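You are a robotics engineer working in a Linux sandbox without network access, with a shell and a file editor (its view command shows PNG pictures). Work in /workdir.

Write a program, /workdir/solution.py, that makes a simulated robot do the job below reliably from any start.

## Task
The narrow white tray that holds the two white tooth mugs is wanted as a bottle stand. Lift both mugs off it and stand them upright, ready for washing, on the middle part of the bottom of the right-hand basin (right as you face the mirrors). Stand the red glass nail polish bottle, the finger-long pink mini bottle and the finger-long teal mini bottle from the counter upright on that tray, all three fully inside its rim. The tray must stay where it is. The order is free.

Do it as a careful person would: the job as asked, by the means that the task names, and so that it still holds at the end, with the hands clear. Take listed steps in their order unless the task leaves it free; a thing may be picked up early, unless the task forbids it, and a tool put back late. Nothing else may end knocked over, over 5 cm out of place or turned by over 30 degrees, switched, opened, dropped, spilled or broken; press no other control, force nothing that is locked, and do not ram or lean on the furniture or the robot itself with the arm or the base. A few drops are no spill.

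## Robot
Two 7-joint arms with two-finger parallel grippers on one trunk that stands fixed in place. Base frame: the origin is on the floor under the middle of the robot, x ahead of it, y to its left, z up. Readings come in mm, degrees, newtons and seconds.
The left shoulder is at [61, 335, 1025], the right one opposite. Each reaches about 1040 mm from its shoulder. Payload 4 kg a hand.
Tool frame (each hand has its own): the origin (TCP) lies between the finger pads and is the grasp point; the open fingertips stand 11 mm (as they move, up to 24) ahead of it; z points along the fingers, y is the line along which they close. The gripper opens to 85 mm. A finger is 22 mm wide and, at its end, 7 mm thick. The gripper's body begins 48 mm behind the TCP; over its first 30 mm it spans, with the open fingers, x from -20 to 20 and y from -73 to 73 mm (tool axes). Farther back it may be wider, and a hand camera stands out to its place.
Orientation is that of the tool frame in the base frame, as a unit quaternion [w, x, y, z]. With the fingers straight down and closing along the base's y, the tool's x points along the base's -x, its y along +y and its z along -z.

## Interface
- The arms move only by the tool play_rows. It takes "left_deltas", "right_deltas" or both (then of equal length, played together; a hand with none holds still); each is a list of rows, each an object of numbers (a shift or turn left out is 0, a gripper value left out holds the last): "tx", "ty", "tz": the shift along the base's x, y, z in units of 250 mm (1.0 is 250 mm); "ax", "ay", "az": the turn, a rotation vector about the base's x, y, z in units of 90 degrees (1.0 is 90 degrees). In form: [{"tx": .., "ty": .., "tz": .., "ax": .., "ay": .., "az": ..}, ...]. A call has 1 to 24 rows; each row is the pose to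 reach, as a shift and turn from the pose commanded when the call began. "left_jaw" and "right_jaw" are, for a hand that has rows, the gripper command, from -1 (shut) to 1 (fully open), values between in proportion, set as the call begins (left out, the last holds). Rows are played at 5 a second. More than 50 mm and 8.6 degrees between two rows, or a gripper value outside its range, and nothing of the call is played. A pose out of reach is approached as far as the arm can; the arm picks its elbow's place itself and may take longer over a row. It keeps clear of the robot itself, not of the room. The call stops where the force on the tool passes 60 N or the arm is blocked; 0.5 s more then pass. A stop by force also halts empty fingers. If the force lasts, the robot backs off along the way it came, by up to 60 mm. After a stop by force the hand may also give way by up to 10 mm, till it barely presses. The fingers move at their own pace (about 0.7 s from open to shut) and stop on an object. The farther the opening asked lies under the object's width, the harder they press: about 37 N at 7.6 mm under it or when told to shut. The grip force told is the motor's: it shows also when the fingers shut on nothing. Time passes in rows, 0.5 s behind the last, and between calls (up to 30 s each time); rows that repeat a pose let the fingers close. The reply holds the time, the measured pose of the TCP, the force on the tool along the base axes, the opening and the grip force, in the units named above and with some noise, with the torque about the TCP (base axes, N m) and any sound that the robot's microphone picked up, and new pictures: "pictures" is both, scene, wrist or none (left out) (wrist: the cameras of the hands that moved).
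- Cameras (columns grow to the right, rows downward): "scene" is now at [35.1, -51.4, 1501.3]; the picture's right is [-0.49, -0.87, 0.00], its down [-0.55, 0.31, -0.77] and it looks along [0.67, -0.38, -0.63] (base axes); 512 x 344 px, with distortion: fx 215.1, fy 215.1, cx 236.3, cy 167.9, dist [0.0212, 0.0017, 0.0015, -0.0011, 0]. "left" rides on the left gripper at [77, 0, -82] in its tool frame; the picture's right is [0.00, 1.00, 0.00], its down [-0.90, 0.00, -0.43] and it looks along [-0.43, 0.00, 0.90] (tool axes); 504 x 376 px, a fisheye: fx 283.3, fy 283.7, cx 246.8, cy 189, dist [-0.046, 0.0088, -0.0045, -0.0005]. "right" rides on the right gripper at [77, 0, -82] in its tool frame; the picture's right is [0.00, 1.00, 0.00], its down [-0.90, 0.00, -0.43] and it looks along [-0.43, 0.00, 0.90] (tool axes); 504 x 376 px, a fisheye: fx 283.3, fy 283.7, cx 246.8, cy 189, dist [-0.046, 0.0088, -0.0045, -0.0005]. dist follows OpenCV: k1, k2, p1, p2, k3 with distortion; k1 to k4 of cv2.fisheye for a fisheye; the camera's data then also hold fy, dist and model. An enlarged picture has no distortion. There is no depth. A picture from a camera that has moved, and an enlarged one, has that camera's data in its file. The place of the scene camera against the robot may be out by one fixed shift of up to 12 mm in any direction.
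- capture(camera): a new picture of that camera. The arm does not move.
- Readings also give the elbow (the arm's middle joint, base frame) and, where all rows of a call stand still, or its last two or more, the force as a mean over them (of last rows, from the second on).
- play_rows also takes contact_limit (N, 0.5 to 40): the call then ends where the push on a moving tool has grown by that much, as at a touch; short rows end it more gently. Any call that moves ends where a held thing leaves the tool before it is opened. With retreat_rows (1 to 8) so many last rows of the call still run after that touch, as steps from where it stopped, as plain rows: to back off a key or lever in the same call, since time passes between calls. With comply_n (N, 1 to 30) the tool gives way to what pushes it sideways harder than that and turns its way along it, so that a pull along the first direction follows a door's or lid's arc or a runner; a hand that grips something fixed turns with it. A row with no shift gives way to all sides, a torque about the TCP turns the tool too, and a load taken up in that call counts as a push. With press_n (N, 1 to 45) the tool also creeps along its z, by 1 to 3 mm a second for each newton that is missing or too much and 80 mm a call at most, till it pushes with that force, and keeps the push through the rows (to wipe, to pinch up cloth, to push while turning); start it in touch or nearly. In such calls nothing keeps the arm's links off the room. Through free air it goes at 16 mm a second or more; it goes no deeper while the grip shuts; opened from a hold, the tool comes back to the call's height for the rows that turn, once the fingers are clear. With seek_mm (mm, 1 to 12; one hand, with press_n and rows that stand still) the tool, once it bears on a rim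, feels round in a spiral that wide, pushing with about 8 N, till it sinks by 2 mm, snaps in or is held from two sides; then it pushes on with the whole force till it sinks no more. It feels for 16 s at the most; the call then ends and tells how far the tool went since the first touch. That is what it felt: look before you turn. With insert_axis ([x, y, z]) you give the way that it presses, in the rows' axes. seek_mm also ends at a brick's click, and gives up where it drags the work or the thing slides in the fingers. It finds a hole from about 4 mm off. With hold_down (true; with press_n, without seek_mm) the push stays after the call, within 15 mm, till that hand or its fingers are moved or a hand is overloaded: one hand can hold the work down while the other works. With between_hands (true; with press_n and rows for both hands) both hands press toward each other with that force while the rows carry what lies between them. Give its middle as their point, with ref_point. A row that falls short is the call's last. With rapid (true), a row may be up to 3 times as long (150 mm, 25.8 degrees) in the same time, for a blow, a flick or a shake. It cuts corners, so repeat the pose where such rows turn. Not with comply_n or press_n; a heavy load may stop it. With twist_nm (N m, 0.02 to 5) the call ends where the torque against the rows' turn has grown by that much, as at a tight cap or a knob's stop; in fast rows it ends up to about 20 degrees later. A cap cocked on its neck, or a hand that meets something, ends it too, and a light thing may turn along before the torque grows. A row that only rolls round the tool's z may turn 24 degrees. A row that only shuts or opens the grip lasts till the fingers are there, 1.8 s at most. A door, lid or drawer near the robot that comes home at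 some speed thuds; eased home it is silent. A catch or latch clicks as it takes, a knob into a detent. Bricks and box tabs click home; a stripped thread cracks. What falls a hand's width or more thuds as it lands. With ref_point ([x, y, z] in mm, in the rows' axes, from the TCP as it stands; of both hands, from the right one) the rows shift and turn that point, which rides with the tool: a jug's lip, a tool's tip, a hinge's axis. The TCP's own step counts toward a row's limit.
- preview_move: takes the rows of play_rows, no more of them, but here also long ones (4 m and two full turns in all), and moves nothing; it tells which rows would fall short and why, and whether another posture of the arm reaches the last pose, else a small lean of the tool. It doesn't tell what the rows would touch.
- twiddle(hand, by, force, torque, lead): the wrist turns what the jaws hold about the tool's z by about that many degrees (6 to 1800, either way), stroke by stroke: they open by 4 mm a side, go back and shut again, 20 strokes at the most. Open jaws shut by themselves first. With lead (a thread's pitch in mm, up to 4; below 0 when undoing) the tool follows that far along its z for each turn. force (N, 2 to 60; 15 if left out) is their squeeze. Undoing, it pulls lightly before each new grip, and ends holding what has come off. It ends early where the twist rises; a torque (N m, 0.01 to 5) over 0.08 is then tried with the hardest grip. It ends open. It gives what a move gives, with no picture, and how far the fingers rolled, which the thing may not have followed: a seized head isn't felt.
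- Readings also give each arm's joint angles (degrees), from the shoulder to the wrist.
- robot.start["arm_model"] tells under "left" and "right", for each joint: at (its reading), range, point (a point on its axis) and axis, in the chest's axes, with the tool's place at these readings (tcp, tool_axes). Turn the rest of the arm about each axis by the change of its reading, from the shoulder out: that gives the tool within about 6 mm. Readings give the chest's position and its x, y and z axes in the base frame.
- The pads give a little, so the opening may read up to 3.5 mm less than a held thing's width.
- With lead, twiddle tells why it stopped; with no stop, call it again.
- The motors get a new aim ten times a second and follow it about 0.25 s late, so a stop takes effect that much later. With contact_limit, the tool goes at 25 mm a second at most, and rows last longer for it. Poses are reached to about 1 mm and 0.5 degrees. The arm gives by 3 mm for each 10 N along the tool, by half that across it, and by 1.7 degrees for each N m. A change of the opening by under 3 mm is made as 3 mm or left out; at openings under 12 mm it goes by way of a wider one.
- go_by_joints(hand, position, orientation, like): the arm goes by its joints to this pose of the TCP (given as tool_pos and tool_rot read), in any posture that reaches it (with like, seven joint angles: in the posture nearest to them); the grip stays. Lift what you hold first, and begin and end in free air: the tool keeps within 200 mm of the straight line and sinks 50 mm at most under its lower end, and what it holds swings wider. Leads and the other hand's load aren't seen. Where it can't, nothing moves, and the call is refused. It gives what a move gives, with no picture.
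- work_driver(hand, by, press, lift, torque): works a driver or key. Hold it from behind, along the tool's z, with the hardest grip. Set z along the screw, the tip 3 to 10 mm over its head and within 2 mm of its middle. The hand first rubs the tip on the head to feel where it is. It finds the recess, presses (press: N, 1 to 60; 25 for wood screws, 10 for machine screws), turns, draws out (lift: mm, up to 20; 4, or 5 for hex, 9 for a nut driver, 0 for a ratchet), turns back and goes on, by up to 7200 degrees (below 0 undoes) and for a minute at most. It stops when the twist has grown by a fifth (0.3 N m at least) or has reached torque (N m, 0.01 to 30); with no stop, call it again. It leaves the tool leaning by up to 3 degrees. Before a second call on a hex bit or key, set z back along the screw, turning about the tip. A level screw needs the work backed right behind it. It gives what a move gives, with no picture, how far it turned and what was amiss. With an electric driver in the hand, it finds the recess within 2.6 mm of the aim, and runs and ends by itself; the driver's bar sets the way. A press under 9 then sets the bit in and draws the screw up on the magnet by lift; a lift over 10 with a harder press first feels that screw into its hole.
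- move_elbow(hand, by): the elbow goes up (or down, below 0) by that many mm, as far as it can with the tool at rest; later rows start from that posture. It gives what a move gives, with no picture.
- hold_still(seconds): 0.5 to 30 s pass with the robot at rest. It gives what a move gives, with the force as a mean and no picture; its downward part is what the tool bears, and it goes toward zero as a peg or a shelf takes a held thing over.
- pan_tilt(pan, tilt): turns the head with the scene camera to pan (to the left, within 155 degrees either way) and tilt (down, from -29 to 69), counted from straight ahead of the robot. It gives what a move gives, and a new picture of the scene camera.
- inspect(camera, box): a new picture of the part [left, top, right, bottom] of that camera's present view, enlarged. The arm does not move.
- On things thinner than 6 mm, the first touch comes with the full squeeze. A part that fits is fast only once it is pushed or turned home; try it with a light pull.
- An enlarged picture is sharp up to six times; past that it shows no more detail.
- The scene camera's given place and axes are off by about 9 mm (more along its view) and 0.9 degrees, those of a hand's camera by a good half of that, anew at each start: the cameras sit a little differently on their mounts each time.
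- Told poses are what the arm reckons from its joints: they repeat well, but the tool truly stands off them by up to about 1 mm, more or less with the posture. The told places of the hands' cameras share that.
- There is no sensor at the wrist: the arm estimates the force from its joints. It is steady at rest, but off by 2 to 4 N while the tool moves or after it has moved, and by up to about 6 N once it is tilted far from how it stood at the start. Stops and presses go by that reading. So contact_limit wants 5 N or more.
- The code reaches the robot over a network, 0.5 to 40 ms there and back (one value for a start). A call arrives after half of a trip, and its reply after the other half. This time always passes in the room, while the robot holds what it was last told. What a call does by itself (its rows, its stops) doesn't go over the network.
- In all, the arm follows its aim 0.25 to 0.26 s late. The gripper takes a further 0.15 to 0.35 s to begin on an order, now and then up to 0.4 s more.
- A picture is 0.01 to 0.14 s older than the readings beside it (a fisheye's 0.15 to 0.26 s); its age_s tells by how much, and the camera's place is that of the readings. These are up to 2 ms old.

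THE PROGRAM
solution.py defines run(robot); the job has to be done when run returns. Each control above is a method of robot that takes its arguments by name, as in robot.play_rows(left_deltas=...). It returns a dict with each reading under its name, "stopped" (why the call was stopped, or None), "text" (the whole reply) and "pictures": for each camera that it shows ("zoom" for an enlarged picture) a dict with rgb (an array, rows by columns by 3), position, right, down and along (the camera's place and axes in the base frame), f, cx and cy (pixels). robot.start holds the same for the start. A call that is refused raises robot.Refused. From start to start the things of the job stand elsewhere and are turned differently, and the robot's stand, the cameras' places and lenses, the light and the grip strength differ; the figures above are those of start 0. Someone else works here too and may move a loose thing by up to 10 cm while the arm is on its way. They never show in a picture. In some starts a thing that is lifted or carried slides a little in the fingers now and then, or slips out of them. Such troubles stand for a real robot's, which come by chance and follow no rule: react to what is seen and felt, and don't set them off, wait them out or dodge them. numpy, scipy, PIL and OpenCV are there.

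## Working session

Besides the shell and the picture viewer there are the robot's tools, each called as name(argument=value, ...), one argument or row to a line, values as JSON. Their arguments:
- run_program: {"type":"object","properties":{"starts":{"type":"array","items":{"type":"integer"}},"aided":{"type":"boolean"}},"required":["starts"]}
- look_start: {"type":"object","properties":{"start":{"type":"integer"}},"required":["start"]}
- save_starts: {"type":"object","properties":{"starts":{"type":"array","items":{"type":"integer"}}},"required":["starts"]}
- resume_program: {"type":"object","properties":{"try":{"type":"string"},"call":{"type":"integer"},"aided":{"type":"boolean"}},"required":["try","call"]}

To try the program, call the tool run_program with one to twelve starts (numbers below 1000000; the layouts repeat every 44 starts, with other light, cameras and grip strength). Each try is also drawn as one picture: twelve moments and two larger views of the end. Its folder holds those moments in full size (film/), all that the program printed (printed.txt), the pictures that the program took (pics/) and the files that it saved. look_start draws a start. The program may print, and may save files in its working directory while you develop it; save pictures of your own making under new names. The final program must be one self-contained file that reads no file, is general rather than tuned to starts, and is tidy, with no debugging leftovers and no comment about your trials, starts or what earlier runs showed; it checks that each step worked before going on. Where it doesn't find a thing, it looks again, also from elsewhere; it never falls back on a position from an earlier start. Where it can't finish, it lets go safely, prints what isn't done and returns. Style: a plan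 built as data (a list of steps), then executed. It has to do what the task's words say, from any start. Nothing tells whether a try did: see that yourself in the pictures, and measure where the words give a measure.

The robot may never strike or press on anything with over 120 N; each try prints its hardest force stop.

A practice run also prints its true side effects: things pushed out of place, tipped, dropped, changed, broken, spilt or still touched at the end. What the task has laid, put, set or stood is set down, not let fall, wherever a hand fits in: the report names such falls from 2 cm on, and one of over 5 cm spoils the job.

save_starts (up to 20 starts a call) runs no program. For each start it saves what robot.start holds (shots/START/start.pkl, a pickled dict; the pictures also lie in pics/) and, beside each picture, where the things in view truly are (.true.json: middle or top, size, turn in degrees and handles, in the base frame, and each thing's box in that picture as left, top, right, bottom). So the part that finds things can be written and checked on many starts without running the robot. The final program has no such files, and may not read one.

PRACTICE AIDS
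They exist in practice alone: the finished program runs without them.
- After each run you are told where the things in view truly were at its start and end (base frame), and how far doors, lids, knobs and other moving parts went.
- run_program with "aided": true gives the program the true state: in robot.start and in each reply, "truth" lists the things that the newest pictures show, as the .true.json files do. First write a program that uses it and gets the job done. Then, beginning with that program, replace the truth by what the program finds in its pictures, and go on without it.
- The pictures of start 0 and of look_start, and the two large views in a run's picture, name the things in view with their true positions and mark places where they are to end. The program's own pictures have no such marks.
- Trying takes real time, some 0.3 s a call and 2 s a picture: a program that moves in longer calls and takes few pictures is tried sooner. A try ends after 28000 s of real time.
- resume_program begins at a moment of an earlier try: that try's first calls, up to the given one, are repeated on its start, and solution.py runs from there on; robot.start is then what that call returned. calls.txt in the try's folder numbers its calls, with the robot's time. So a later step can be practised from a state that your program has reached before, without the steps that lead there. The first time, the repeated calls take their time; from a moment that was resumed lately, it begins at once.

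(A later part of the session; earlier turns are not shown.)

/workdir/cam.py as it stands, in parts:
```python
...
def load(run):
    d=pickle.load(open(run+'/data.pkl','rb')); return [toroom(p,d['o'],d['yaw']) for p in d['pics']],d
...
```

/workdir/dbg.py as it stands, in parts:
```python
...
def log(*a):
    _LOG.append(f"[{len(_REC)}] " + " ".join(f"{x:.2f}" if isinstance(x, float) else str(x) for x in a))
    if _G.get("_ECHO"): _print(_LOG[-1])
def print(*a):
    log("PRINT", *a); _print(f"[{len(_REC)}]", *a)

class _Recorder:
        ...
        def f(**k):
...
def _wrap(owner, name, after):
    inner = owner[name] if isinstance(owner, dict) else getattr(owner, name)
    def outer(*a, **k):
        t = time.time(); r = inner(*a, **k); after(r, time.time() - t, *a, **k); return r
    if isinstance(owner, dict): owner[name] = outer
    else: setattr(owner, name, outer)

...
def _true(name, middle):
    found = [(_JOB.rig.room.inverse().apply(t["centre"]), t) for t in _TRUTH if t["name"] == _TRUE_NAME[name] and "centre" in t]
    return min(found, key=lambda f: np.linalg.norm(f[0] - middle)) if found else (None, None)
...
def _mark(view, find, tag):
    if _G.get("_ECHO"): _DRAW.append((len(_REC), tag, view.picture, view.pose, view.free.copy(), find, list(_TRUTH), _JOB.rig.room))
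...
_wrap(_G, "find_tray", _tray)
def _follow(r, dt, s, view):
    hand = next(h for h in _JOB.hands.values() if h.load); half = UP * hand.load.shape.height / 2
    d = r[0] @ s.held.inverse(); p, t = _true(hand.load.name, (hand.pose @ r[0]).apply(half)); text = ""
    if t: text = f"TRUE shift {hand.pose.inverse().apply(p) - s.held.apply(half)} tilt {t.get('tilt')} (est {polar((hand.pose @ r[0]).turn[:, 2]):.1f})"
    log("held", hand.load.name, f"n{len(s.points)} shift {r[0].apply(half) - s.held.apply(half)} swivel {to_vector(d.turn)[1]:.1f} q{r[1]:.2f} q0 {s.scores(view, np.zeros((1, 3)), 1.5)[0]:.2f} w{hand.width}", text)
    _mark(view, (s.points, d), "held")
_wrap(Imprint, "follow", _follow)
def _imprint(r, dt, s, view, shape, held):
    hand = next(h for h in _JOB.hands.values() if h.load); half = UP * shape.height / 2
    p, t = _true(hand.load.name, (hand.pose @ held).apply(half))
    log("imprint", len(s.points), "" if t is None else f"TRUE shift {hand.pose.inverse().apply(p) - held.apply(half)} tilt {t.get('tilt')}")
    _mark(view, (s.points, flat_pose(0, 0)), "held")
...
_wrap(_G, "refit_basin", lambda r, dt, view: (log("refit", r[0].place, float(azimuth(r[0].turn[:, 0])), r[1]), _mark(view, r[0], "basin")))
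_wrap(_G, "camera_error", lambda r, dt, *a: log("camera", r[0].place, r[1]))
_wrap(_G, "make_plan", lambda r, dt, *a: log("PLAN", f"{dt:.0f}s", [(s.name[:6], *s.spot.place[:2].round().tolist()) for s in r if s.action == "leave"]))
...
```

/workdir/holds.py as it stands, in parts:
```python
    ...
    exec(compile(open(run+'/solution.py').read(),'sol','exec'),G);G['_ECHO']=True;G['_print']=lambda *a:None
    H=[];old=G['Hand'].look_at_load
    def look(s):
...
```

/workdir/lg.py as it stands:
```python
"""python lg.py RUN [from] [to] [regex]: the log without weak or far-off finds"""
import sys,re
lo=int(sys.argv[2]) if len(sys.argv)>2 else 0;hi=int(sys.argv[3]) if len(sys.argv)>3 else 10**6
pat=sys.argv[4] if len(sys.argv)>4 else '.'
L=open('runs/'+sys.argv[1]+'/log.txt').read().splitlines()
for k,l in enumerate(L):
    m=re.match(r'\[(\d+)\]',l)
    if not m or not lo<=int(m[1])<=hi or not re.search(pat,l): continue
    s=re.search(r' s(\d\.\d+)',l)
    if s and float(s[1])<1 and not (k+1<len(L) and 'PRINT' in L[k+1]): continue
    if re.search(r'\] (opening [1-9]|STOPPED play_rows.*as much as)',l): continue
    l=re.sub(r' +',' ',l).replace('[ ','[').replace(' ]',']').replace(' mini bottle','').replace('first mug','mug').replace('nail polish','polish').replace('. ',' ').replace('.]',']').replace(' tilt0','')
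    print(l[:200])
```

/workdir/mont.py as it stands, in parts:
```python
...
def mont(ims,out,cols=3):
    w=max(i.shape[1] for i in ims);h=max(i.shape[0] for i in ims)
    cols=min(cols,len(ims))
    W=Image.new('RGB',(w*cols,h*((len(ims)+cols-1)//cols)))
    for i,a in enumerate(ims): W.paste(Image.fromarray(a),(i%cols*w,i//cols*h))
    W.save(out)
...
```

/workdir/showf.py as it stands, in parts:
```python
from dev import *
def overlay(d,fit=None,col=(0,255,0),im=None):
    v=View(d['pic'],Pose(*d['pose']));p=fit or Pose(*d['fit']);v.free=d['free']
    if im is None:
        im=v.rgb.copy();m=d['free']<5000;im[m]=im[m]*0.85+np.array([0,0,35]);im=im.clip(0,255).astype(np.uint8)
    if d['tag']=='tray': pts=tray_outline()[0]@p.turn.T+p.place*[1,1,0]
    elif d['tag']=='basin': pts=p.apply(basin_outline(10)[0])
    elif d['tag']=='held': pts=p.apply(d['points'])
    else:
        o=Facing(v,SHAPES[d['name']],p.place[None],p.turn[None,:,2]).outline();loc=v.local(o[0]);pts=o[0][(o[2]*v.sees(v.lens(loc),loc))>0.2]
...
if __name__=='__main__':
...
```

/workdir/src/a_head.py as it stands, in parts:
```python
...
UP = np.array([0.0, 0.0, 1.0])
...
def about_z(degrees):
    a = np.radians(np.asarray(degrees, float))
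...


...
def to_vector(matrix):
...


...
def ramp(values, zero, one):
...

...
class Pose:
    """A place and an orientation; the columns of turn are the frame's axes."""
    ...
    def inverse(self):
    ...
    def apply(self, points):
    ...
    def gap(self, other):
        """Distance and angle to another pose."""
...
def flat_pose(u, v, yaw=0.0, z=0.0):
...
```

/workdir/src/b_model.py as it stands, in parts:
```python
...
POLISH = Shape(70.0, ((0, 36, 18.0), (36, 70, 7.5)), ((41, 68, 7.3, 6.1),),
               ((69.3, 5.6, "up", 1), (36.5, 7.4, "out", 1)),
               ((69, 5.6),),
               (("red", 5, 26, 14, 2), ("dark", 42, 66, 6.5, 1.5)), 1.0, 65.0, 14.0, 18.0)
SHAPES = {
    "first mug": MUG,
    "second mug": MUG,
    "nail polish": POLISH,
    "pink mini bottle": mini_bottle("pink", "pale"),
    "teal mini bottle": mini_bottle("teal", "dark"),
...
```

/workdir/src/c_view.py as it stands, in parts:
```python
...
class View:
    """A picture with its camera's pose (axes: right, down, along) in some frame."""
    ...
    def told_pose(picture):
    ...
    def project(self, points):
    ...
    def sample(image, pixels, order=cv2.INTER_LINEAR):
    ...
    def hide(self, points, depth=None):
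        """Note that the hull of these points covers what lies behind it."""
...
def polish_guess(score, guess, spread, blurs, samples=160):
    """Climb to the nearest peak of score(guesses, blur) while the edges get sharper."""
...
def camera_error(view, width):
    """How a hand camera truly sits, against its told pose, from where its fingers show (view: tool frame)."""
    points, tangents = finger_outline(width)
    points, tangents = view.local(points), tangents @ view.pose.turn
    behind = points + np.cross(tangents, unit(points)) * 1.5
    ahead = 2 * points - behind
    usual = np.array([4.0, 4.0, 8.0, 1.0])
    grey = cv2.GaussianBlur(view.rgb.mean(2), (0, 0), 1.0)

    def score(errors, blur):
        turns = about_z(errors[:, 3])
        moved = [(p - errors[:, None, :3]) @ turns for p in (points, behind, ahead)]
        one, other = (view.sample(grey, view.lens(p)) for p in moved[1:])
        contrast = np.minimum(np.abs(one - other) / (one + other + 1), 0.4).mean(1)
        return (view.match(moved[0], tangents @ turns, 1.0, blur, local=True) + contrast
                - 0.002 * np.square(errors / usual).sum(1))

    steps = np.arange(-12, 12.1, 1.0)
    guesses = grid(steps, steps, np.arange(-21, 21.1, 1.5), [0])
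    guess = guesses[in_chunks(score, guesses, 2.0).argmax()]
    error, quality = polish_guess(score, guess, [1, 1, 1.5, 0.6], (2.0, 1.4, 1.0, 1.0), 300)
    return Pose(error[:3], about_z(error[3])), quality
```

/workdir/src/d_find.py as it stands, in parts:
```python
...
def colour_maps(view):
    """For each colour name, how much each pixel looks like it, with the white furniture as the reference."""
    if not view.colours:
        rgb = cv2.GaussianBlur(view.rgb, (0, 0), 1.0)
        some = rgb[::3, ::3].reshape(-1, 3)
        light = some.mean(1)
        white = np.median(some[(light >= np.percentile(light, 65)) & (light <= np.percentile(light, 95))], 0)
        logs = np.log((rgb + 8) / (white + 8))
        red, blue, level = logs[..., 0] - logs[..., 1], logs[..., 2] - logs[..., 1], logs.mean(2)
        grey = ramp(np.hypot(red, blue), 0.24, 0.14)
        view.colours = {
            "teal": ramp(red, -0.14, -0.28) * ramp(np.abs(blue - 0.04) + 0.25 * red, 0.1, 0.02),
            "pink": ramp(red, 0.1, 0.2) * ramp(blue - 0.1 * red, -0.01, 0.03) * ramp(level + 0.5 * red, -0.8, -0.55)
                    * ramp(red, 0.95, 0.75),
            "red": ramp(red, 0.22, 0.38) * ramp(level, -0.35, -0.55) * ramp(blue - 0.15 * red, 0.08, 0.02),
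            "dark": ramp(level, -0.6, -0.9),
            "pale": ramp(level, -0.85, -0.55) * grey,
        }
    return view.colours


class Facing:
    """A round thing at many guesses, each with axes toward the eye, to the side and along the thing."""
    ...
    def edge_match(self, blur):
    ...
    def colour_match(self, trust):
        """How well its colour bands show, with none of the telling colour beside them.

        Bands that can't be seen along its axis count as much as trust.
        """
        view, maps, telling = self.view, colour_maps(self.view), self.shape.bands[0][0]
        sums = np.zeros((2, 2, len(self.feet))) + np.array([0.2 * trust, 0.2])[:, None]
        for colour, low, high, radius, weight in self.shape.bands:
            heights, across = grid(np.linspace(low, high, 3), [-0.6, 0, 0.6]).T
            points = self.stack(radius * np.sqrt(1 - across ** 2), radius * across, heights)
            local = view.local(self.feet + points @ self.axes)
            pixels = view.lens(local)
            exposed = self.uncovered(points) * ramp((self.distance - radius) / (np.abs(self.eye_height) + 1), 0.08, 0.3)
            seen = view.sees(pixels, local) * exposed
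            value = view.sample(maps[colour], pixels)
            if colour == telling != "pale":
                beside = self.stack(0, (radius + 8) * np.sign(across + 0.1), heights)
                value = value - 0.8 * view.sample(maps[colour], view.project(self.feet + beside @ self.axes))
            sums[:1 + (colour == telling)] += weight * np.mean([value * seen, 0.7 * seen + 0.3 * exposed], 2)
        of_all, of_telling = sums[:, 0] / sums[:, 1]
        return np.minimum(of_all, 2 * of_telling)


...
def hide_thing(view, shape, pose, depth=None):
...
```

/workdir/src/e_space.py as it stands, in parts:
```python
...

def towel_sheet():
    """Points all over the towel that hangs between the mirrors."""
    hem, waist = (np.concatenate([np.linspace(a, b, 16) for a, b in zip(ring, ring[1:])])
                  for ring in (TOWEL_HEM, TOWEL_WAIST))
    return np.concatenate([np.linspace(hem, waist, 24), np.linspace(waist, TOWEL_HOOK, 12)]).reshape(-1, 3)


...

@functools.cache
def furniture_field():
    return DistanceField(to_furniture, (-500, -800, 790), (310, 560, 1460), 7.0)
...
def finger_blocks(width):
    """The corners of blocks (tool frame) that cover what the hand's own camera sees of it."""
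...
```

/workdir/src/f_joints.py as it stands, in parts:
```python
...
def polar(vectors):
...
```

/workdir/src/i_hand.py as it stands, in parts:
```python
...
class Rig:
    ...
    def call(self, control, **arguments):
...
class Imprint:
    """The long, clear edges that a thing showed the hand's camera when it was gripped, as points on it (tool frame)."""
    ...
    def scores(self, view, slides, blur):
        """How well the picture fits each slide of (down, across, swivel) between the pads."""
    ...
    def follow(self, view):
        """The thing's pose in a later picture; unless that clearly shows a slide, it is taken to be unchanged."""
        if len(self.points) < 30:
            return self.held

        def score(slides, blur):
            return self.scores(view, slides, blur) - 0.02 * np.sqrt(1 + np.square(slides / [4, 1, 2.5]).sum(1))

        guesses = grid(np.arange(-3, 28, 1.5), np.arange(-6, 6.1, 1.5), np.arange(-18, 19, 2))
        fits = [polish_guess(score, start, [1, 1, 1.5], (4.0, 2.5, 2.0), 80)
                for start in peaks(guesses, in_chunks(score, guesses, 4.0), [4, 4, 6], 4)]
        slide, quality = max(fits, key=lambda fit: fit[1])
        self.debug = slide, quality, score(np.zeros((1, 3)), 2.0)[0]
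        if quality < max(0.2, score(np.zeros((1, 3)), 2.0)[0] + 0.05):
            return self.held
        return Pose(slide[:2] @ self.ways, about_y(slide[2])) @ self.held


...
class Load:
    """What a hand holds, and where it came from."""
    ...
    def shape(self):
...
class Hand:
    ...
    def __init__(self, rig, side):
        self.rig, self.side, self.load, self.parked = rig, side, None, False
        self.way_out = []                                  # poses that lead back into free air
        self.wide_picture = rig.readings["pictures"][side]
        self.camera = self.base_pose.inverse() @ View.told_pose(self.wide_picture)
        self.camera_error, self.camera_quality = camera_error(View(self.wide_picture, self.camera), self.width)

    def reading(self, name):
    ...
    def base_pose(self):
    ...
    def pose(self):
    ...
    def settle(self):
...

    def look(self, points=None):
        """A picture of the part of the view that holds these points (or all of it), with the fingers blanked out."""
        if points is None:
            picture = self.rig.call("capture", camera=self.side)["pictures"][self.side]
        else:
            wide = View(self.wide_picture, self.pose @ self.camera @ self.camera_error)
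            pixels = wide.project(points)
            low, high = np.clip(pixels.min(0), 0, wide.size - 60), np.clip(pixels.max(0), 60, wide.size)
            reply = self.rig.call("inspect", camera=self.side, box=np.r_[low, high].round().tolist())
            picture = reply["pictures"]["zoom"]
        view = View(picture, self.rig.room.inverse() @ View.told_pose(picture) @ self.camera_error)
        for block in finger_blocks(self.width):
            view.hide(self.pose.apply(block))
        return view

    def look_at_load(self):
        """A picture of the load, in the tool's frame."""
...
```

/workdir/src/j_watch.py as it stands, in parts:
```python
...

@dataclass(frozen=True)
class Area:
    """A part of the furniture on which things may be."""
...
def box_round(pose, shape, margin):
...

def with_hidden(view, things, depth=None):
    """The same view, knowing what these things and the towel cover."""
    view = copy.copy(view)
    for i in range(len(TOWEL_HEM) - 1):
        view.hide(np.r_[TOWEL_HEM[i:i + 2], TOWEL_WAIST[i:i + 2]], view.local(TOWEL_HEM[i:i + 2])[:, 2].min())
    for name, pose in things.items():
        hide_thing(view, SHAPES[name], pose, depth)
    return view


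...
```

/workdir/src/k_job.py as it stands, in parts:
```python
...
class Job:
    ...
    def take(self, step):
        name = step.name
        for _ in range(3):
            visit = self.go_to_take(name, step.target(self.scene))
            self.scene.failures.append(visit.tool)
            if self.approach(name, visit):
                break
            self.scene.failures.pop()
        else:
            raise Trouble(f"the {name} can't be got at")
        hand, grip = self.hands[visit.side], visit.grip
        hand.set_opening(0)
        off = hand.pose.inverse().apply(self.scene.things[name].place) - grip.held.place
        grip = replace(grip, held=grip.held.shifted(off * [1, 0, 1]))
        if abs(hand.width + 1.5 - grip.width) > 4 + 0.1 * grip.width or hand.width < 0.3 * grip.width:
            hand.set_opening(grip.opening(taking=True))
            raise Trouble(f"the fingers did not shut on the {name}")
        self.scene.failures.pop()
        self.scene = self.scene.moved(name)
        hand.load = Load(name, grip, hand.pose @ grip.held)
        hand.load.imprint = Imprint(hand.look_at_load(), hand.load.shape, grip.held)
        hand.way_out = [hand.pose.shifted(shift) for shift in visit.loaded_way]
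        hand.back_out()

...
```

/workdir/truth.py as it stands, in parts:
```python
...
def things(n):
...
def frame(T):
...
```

```bash
cd /workdir && python - <<'EOF'
p='src/i_hand.py';s=open(p).read()
s=s.replace('''        """The thing's pose in a later picture; unless that clearly shows a slide, it is taken to be unchanged."""
        if len(self.points) < 30:
            return self.held
''','''        """The thing's pose in a later picture, or None if that doesn't show it well enough."""
        if len(self.points) < 30:
            return None
''').replace('''        self.debug = slide, quality, score(np.zeros((1, 3)), 2.0)[0]
        if quality < max(0.2, score(np.zeros((1, 3)), 2.0)[0] + 0.05):
            return self.held
        return''','''        if quality < 0.2:
            return None
        if quality < score(np.zeros((1, 3)), 2.0)[0] + 0.05:
            return self.held
        return''')
s=s.replace('''        self.camera = self.base_pose.inverse() @ View.told_pose(self.wide_picture)
        self.camera_error, self.camera_quality = camera_error(View(self.wide_picture, self.camera), self.width)
''','''        told = self.base_pose.inverse() @ View.told_pose(self.wide_picture)
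        self.camera = told @ camera_error(View(self.wide_picture, told), self.width)
''')
a=s.index('    def look(self, points=None):')
s=s[:a]+'''    def view(self, points=None, **options):
        """A picture, in the tool's frame, of all the camera sees or of the part that holds these points."""
        if points is None:
            picture = self.rig.call("capture", camera=self.side)["pictures"][self.side]
        else:
            wide = View(self.wide_picture, self.camera)
            pixels = wide.project(points)
            low, high = np.clip(pixels.min(0), 0, wide.size - 60), np.clip(pixels.max(0), 60, wide.size)
            reply = self.rig.call("inspect", camera=self.side, box=np.r_[low, high].round().tolist())
            picture = reply["pictures"]["zoom"]
        view = View(picture, self.camera, **options)
        for block in finger_blocks(self.width):
            view.hide(block)
        return view

    def look(self, points=None):
        """The same in the basin's frame."""
        view = self.view(None if points is None else self.pose.inverse().apply(points))
        view.pose = self.pose @ view.pose
        return view

    def view_load(self):
        self.settle()
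        held = self.load.imprint.held if self.load.imprint else self.load.grip.held
        return self.view(box_round(held, self.load.shape, 14), faintest=0.1)

    def take_up(self, name, grip):
        """Note what the fingers have shut on, and how it looks there."""
        self.load = Load(name, grip, self.pose @ grip.held)
        self.load.imprint = Imprint(self.view_load(), self.load.shape, grip.held, -self.pose.turn[2])

    def follow_load(self):
        """See how the load sits in the fingers by now; returns whether it has shifted much."""
        before = self.load.grip.held
        held = self.load.imprint.follow(self.view_load()) or before
        self.load.grip = replace(self.load.grip, held=held)
        distance, angle = before.gap(held)
        return distance > 7 or angle > 6


'''
open(p,'w').write(s)
p='src/k_job.py';s=open(p).read()
s=s.replace('''        hand.load = Load(name, grip, hand.pose @ grip.held)
        hand.load.imprint = Imprint(hand.look_at_load(), hand.load.shape, grip.held)
''','''        hand.take_up(name, grip)
''')
open(p,'w').write(s)
p='src/c_view.py';s=open(p).read()
s=s.replace('''    error, quality = polish_guess(score, guess, [1, 1, 1.5, 0.6], (2.0, 1.4, 1.0, 1.0), 300)
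    return Pose(error[:3], about_z(error[3])), quality''','''    error = polish_guess(score, guess, [1, 1, 1.5, 0.6], (2.0, 1.4, 1.0, 1.0), 300)[0]
    return Pose(error[:3], about_z(error[3]))''')
open(p,'w').write(s)
p='dbg.py';s=open(p).read()
a=s.index('def _follow');b=s.index('_wrap(Imprint, "follow"')
s=s[:a]+'''def _follow(r, dt, s, view):
    hand = next(h for h in _JOB.hands.values() if h.load); half = UP * hand.load.shape.height / 2
    lost = r is None; r = r or s.held
    d = r @ s.held.inverse(); p, t = _true(hand.load.name, (hand.pose @ r).apply(half)); text = ""
    if t: text = f"TRUE shift {hand.pose.inverse().apply(p) - s.held.apply(half)} tilt {t.get('tilt')} (est {polar((hand.pose @ r).turn[:, 2]):.1f})"
    log("held", hand.load.name, "LOST" if lost else "", f"n{len(s.points)} shift {r.apply(half) - s.held.apply(half)} swivel {to_vector(d.turn)[1]:.1f} q0 {s.scores(view, np.zeros((1, 3)), 2.0)[0]:.2f} w{hand.width}", text)
    _mark(view, (s.points, d), "held")
'''+s[b:]
s=s.replace("def _imprint(r, dt, s, view, shape, held):","def _imprint(r, dt, s, view, shape, held, down):").replace('log("camera", r[0].place, r[1])','log("camera", r.place)')
open(p,'w').write(s)
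EOF
sed -i "s/G\['Hand'\].look_at_load/G['Hand'].view_load/g" holds.py
for r in runs/016* runs/017*; do echo -n "${r:5} "; grep "camera" $r/log.txt | tr -s ' ' | cut -d' ' -f3- | tr '\n' ' '; grep "\] tray" $r/log.txt | tail -n +3 | sed 's/.*\] \(-\?[0-9.]* [0-9.]*\) ERR/\1/; s/tilt[0-9]*//' | awk '{$1="";printf "%s;",$0}' | tr -s ' '; echo; done
```

```text
016_start1 [-2.7 -3.2 -4.3] 1.11 [-1.3 -1.6 -6.9] 1.08  0.64 [ 1.1 -1.7 0. ] yaw -0.7; 0.69 [2.1 1. 0. ] yaw -0.1; 0.54 [-1.3 -1.3 0. ] yaw -0.7; 0.53 [-3. -1. 0.] yaw -0.7;
016_start2 [ 1.1 -6.2 -13.1] 1.13 [-3.2 -8.2 6.2] 1.14  0.74 [-3.9 -2. 0. ] yaw 0.0; 0.76 [-2.9 -2.7 0. ] yaw 0.0; 0.71 [-2.9 -2.6 0. ] yaw -0.1; 0.65 [-3.1 -3. 0. ] yaw 0.2;
016_start3 [2.1 2.6 2.6] 1.14 [ 0.3 -6.5 10.2] 1.12  0.62 [6. 1.5 0. ] yaw -0.2; 0.64 [2.9 0.5 0. ] yaw -0.4; 0.62 [5.2 1.4 0. ] yaw -0.4; 0.56 [-1.4 1.8 0. ] yaw 0.0;
016_start4 [ 4.2 -1.9 1. ] 1.10 [ 3.7 -0.9 -0.7] 1.13  0.62 [ 3.9 -0.6 0. ] yaw 0.1; 0.62 [1.4 1.6 0. ] yaw 0.8; 0.52 [-1.9 0.4 0. ] yaw -0.4;
016_start5 [ 0.9 -2.5 12.6] 1.01 [0.9 2.8 2.4] 1.11  0.62 [ 0.5 -1.4 0. ] yaw 0.1; 0.68 [-2.4 -0.6 0. ] yaw -0.3; 0.58 [-0.4 -3.2 0. ] yaw -0.3; 0.64 [-2.3 -1. 0. ] yaw -0.1;
016_start6 [6. 0.5 1.1] 0.97 [ 2.6 -1.6 3.9] 1.03  0.64 [ 2. -1.2 0. ] yaw -0.0; 0.62 [ 3.1 -0.8 0. ] yaw 0.0; 0.64 [ 2.2 -1.2 0. ] yaw -0.3; 0.61 [ 2.4 -1.3 0. ] yaw 0.1; 0.59 [ 2.4 -1. 0. ] yaw 0.3;
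017_start10 [0.8 1.6 3. ] 1.16 [1.9 3.9 1.6] 1.07 
017_start11 [-0. -1. -5.1] 1.12 [0.3 1.6 2.6] 1.09  0.62 [ 4.4 -0.8 0. ] yaw 0.5; 0.74 [ 0.6 -3.3 0. ] yaw 0.3; 0.72 [ 1.2 -4. 0. ] yaw 0.2; 0.74 [ 1.3 -3.9 0. ] yaw 0.3; 0.64 [ 4.5 -0.8 0. ] yaw 0.5; 0.52 [ 2.7 -0.6 0. ] yaw 0.2;
017_start12 [-4.3 -2.2 -9. ] 1.13 [-0. -5.9 2.9] 1.15  0.70 [ 1.6 -0.1 0. ] yaw -0.3; 0.71 [-1.1 1.5 0. ] yaw -0.0; 0.64 [3.6 3.3 0. ] yaw -1.2; 0.65 [5.3 0.2 0. ] yaw 0.3;
017_start13 [ 5.7 3.1 16.1] 1.05 [-1.6 3.3 15. ] 1.03  0.52 [ 3.3 -1.6 0. ] yaw -0.0; 0.53 [ 0.7 -3.5 0. ] yaw -0.6; 0.46 [-0.3 0.7 0. ] yaw -0.2;
017_start14 [-0.9 -0.3 7.4] 0.99 [ 2.2 -3.9 4.5] 1.03  0.63 [-0.5 2.5 0. ] yaw 0.1; 0.65 [-0. 0.1 0. ] yaw -0.3; 0.67 [0.1 0.9 0. ] yaw -0.2; 0.65 [-0. 0.5 0. ] yaw -0.3; 0.64 [-0.1 0.2 0. ] yaw -0.1; 0.59 [-0.1 0.4 0. ] yaw -0.2;
017_start7 [0.7 1.7 6.5] 1.14 [3.3 1.3 5.8] 1.09  0.69 [3.4 2.1 0. ] yaw 0.0; 0.64 [2.7 1.6 0. ] yaw -0.5; 0.63 [0.5 4.4 0. ] yaw -0.8; 0.58 [-2.2 0.9 0. ] yaw -0.6;
017_start8 [-0.5 -2.9 -1.6] 0.98 [-2.2 3.8 18.5] 1.09  0.73 [-3.8 -2.9 0. ] yaw 0.2; 0.67 [-3.8 0.2 0. ] yaw 0.3; 0.67 [-1.9 1. 0. ] yaw 0.2;
017_start9 [-3. 2.3 5.5] 1.16 [ 3. 2.9 -3.1] 1.13  0.53 [4. 0.5 0. ] yaw 0.1; 0.53 [ 4.1 -0.6 0. ] yaw -1.0;
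```

```bash
cd /workdir && export OMP_NUM_THREADS=1 OPENBLAS_NUM_THREADS=1; python lg.py 017_start9 0 400 'polish|PRINT|PLAN|SURVEY' | cut -c1-170 | head -30; cat > t1.py <<'EOF'
from showf import *
ims=[]
for run,idx in (('017_start9',(15,28)),):
  for d in pickle.load(open(f'runs/{run}/finds.pkl','rb')):
    if d['name']=='nail polish' and d['tag']=='stand' and d['e']+0.5*d['c']>0.5 and len(ims)<4:
        room=Pose(*d['room']).inverse();t=[room.apply(t['centre']) for t in d['truth'] if t['name']=='nail polish']
        if not t: continue
        im=overlay(d);tp=flat_pose(*t[0][:2],z=d['fit'][0][2]);overlay(d,tp,(0,255,255),im)
        v=View(d['pic'],Pose(*d['pose']));v.free=d['free'];f=Facing(v,POLISH,tp.place[None],UP[None]);print(d['i'],d['e'],d['c'],'true',f.edge_match(1.2),f.colour_match(0),d['fit'][0]-tp.place)
        c=v.project(tp.place+35*UP).astype(int);x,y=np.clip(c-80,0,None);ims.append(cv2.resize(im[y:y+160,x:x+160],(480,480),interpolation=cv2.INTER_CUBIC))
mont(ims,'v/a.png',4)
EOF
python t1.py
```

```text
[28] lie polish [-29.8 -487.3 827] e0.52 c0.58 s1.30 ERR [2.5 0.8 -21]
[28] SURVEY 37s {'first ': [172.0, 155.0, 929.0, 0], 'second': [237.0, 137.0, 929.0, 0], 'pink m': [53.0, -349.0, 813.0, 0], 'teal m': [158.0, -348.0, 813.0, 0], 'nail p'
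[28] PLAN 9s [('first ', 30.0, -108.0), ('second', -26.0, -45.0), ('pink m', 0.0, 0.0), ('teal m', -47.0, 9.0)]
[179] lie polish [-30.3 -489.9 827] e0.49 c0.61 s1.27 ERR [1.7 -0.3 -21]
[183] SURVEY 27s {'pink m': [205.0, 142.0, 929.0, 0], 'teal m': [165.0, 167.0, 929.0, 0], 'first ': [29.0, -107.0, 827.0, 0], 'second': [-26.0, -45.0, 827.0, 0], 'nail p'
[183] PLAN 0s []
[185] PRINT Not in place: polish
15 0.1643266191398529 0.8975585086925609 true [0.48] [0.11] [12.51  1.74  0.  ]
28 0.15774977980468688 0.8979467765705005 true [0.48] [0.13] [12.27  1.48  0.  ]
```

View /workdir/v/a.png

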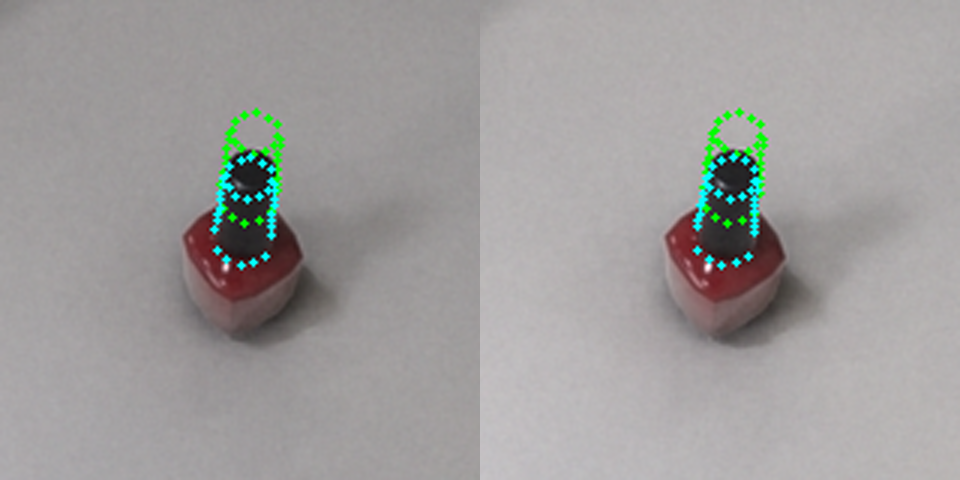

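```bash
cd /workdir && export OMP_NUM_THREADS=1 OPENBLAS_NUM_THREADS=1; python - <<'EOF'
p='src/b_model.py';s=open(p).read()
s=s.replace('''(("red", 5, 26, 14, 2), ("dark", 42, 66, 6.5, 1.5)), 1.0''','''(("red", 8, 24, 14, 0.8), ("red", 30, 34, 11, 1.2), ("dark", 42, 66, 6.5, 1.5)), 1.0''')
open(p,'w').write(s)
p='src/d_find.py';s=open(p).read()
s=s.replace("(radius + 8) * np.sign","(self.shape.radius + 6) * np.sign")
open(p,'w').write(s)
EOF
for r in 016_start4 017_start13; do python lg.py $r 0 400 'PRINT|stand.* s0' | cut -c1-150; done; cat > t1.py <<'EOF'
from showf import *
ims=[]
for run in ('016_start4','017_start13'):
  L=open(f'runs/{run}/log.txt').read().splitlines();idx=[int(l[1:].split(']')[0]) for l in L if "isn't where" in l]
  F=pickle.load(open(f'runs/{run}/finds.pkl','rb'))
  for d in F:
    if d['i'] in idx and d['tag']=='stand': ims.append(overlay(d))
  ims+=[overlay(d) for d in F if d['tag']=='tray'][-2:]
mont(ims[:9],'v/a.png',3)
EOF
python t1.py
```

```text
[30] stand mug [209.1 192.8 929] e0.25 c0.91 s0.70 ERR [0.5 -2.3 -0.5]
[30] PRINT the mug isn't where it was expected
[250] stand teal [212.8 276 929] e0.31 c0.39 s0.81 ERR [1.4 -2.1 0]
[250] PRINT the teal isn't where it was expected
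[262] PRINT Everything is in place.
[35] PRINT the right arm was stopped on its way: stopped (right hand): the force on the tool passed its limit at 60 N (the readings are from after the
[71] stand mug [206 266.4 929] e0.13 c0.79 s0.36 ERR [-20.3 -4.4 -0.5]
[71] PRINT the mug isn't where it was expected
[90] stand mug [224 269.7 929] e0.20 c0.84 s0.55 ERR [-2.2 -1 -0.5]
[90] PRINT the mug isn't where it was expected
[310] PRINT Not in place: pink
```

View /workdir/v/a.png

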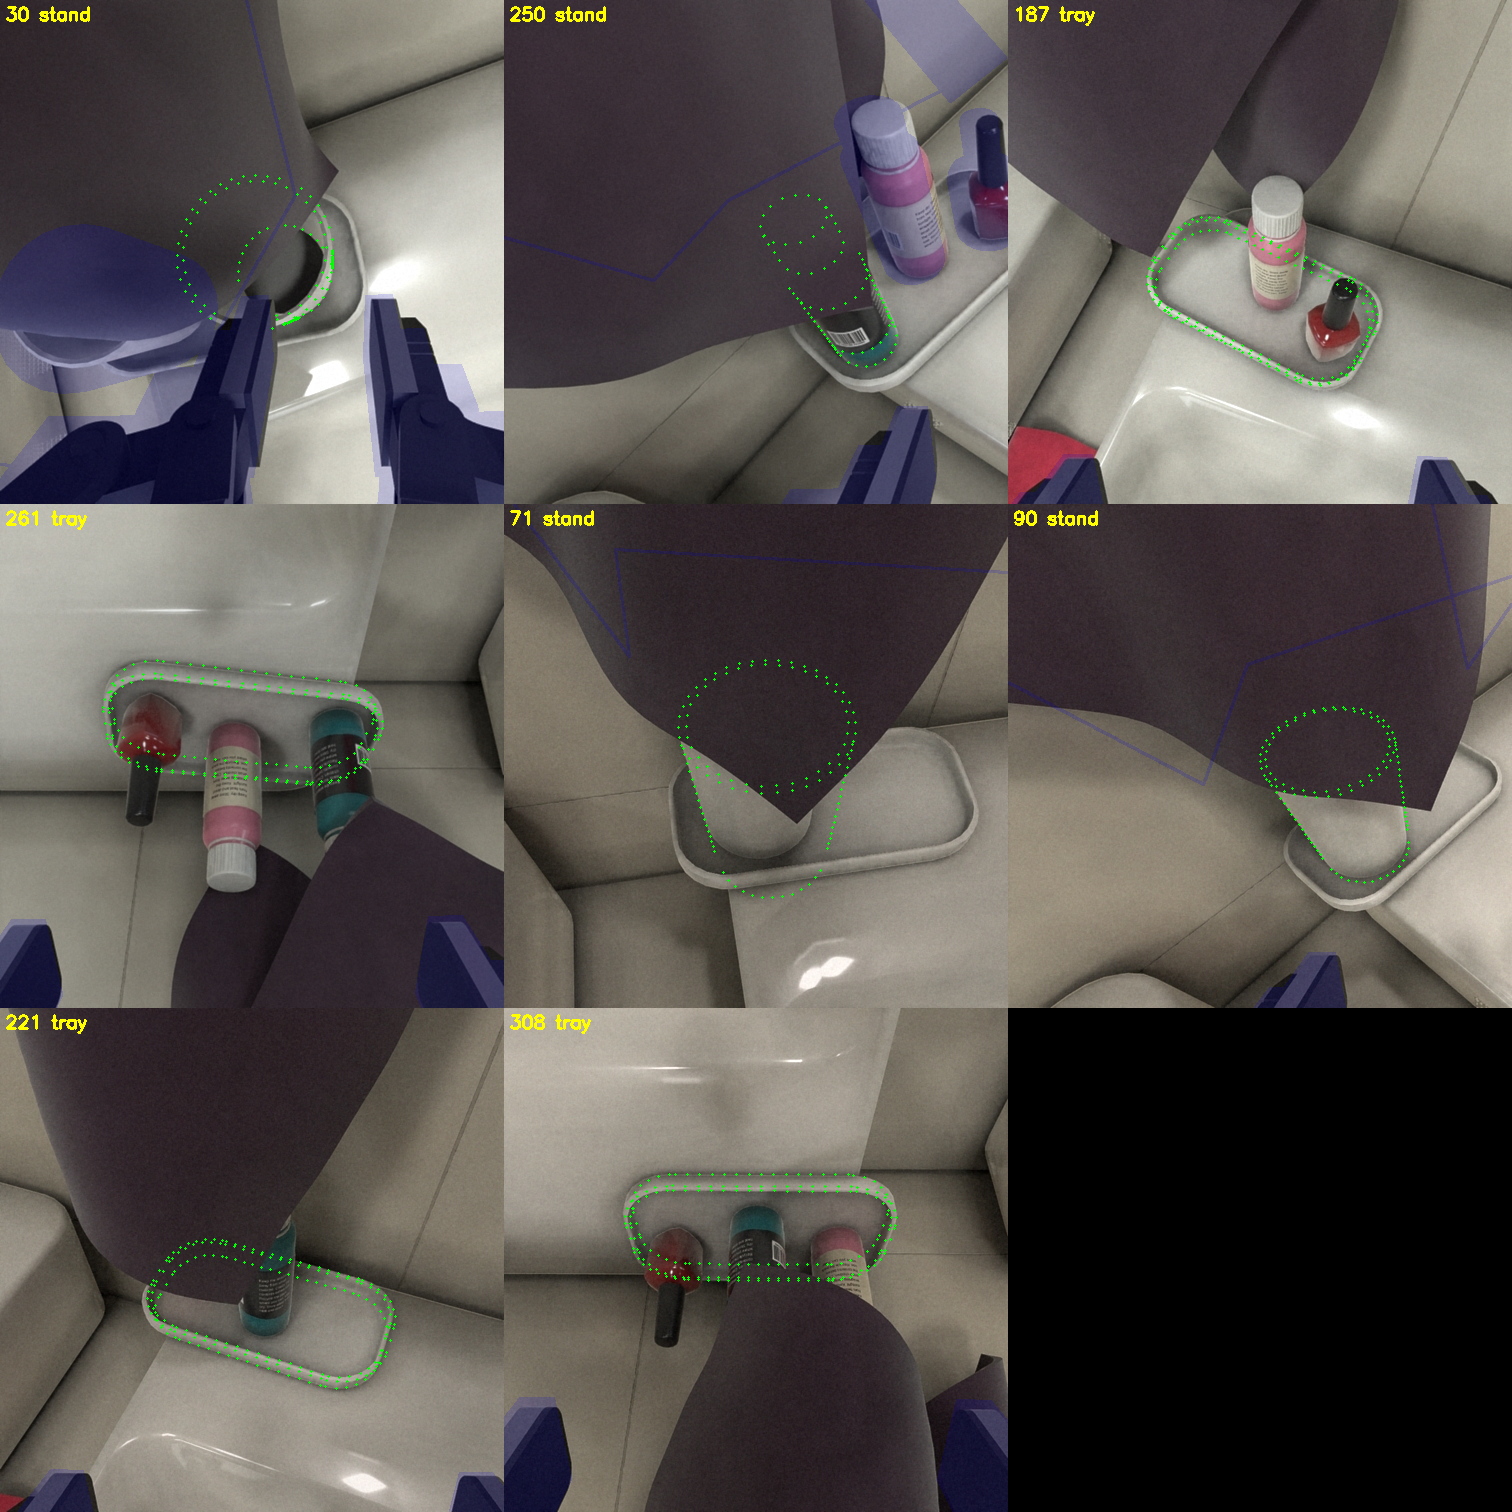

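```bash
cd /workdir && export OMP_NUM_THREADS=1 OPENBLAS_NUM_THREADS=1; python - <<'EOF'
p='src/d_find.py';s=open(p).read()
s=s.replace('''            "dark": ramp(level, -0.6, -0.9),
''','''            "dark": ramp(level, -0.6, -0.9),
            "towel": ramp(level - blue, -0.6, -0.8) * ramp(np.abs(red - 0.1), 0.24, 0.16) * ramp(blue, -0.02, 0.06),
''')
open(p,'w').write(s)
p='src/e_space.py';s=open(p).read()
s=s.replace("def towel_sheet():","@functools.cache\ndef towel_sheet():")
open(p,'w').write(s)
p='src/j_watch.py';s=open(p).read()
a=s.index("def with_hidden");b=s.index("@dataclass\nclass Find")
s=s[:a]+'''def towel_mask(view):
    """The patches of dark cloth that show where the towel hangs."""
    cloth = cv2.morphologyEx(np.uint8(colour_maps(view)["towel"] > 0.5), cv2.MORPH_OPEN, np.ones((7, 7)))
    patches = np.float32(cv2.connectedComponents(cloth)[1])
    hits = view.sample(patches, view.project(towel_sheet()), cv2.INTER_NEAREST)
    return cv2.erode(np.uint8(np.isin(patches, hits[hits > 0])), np.ones((5, 5))) > 0


def with_hidden(view, things, depth=None):
    """The same view, knowing what these things and the towel cover."""
    view = copy.copy(view)
    view.free = np.where(towel_mask(view), 0, view.free)
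    for name, pose in things.items():
        hide_thing(view, SHAPES[name], pose, depth)
    return view


'''+s[b:]
open(p,'w').write(s)
EOF
cat > t1.py <<'EOF'
from showf import *
ims=[];rng=np.random.default_rng(1)
for run in sorted(glob.glob('runs/01[67]*')):
  F=pickle.load(open(f'{run}/finds.pkl','rb'));c=[];seen=set()
  for d in F:
    if d['tag'] in('stand','tray') and d['i'] not in seen:
        seen.add(d['i']);v=View(d['pic'],Pose(*d['pose']));p=v.project(towel_sheet());n=((p>0)&(p<v.size)).all(1).mean()
        if n>0.02: c.append((d,v))
  for k in rng.permutation(len(c))[:2]:
    d,v=c[k];im=v.rgb.copy();im[towel_mask(v)]+=[0,70,0];ims.append(cv2.resize(im.clip(0,255).astype(np.uint8),(280,280),interpolation=cv2.INTER_AREA))
mont(ims,'v/a.png',7)
EOF
python t1.py
```

```text
(no output)
```

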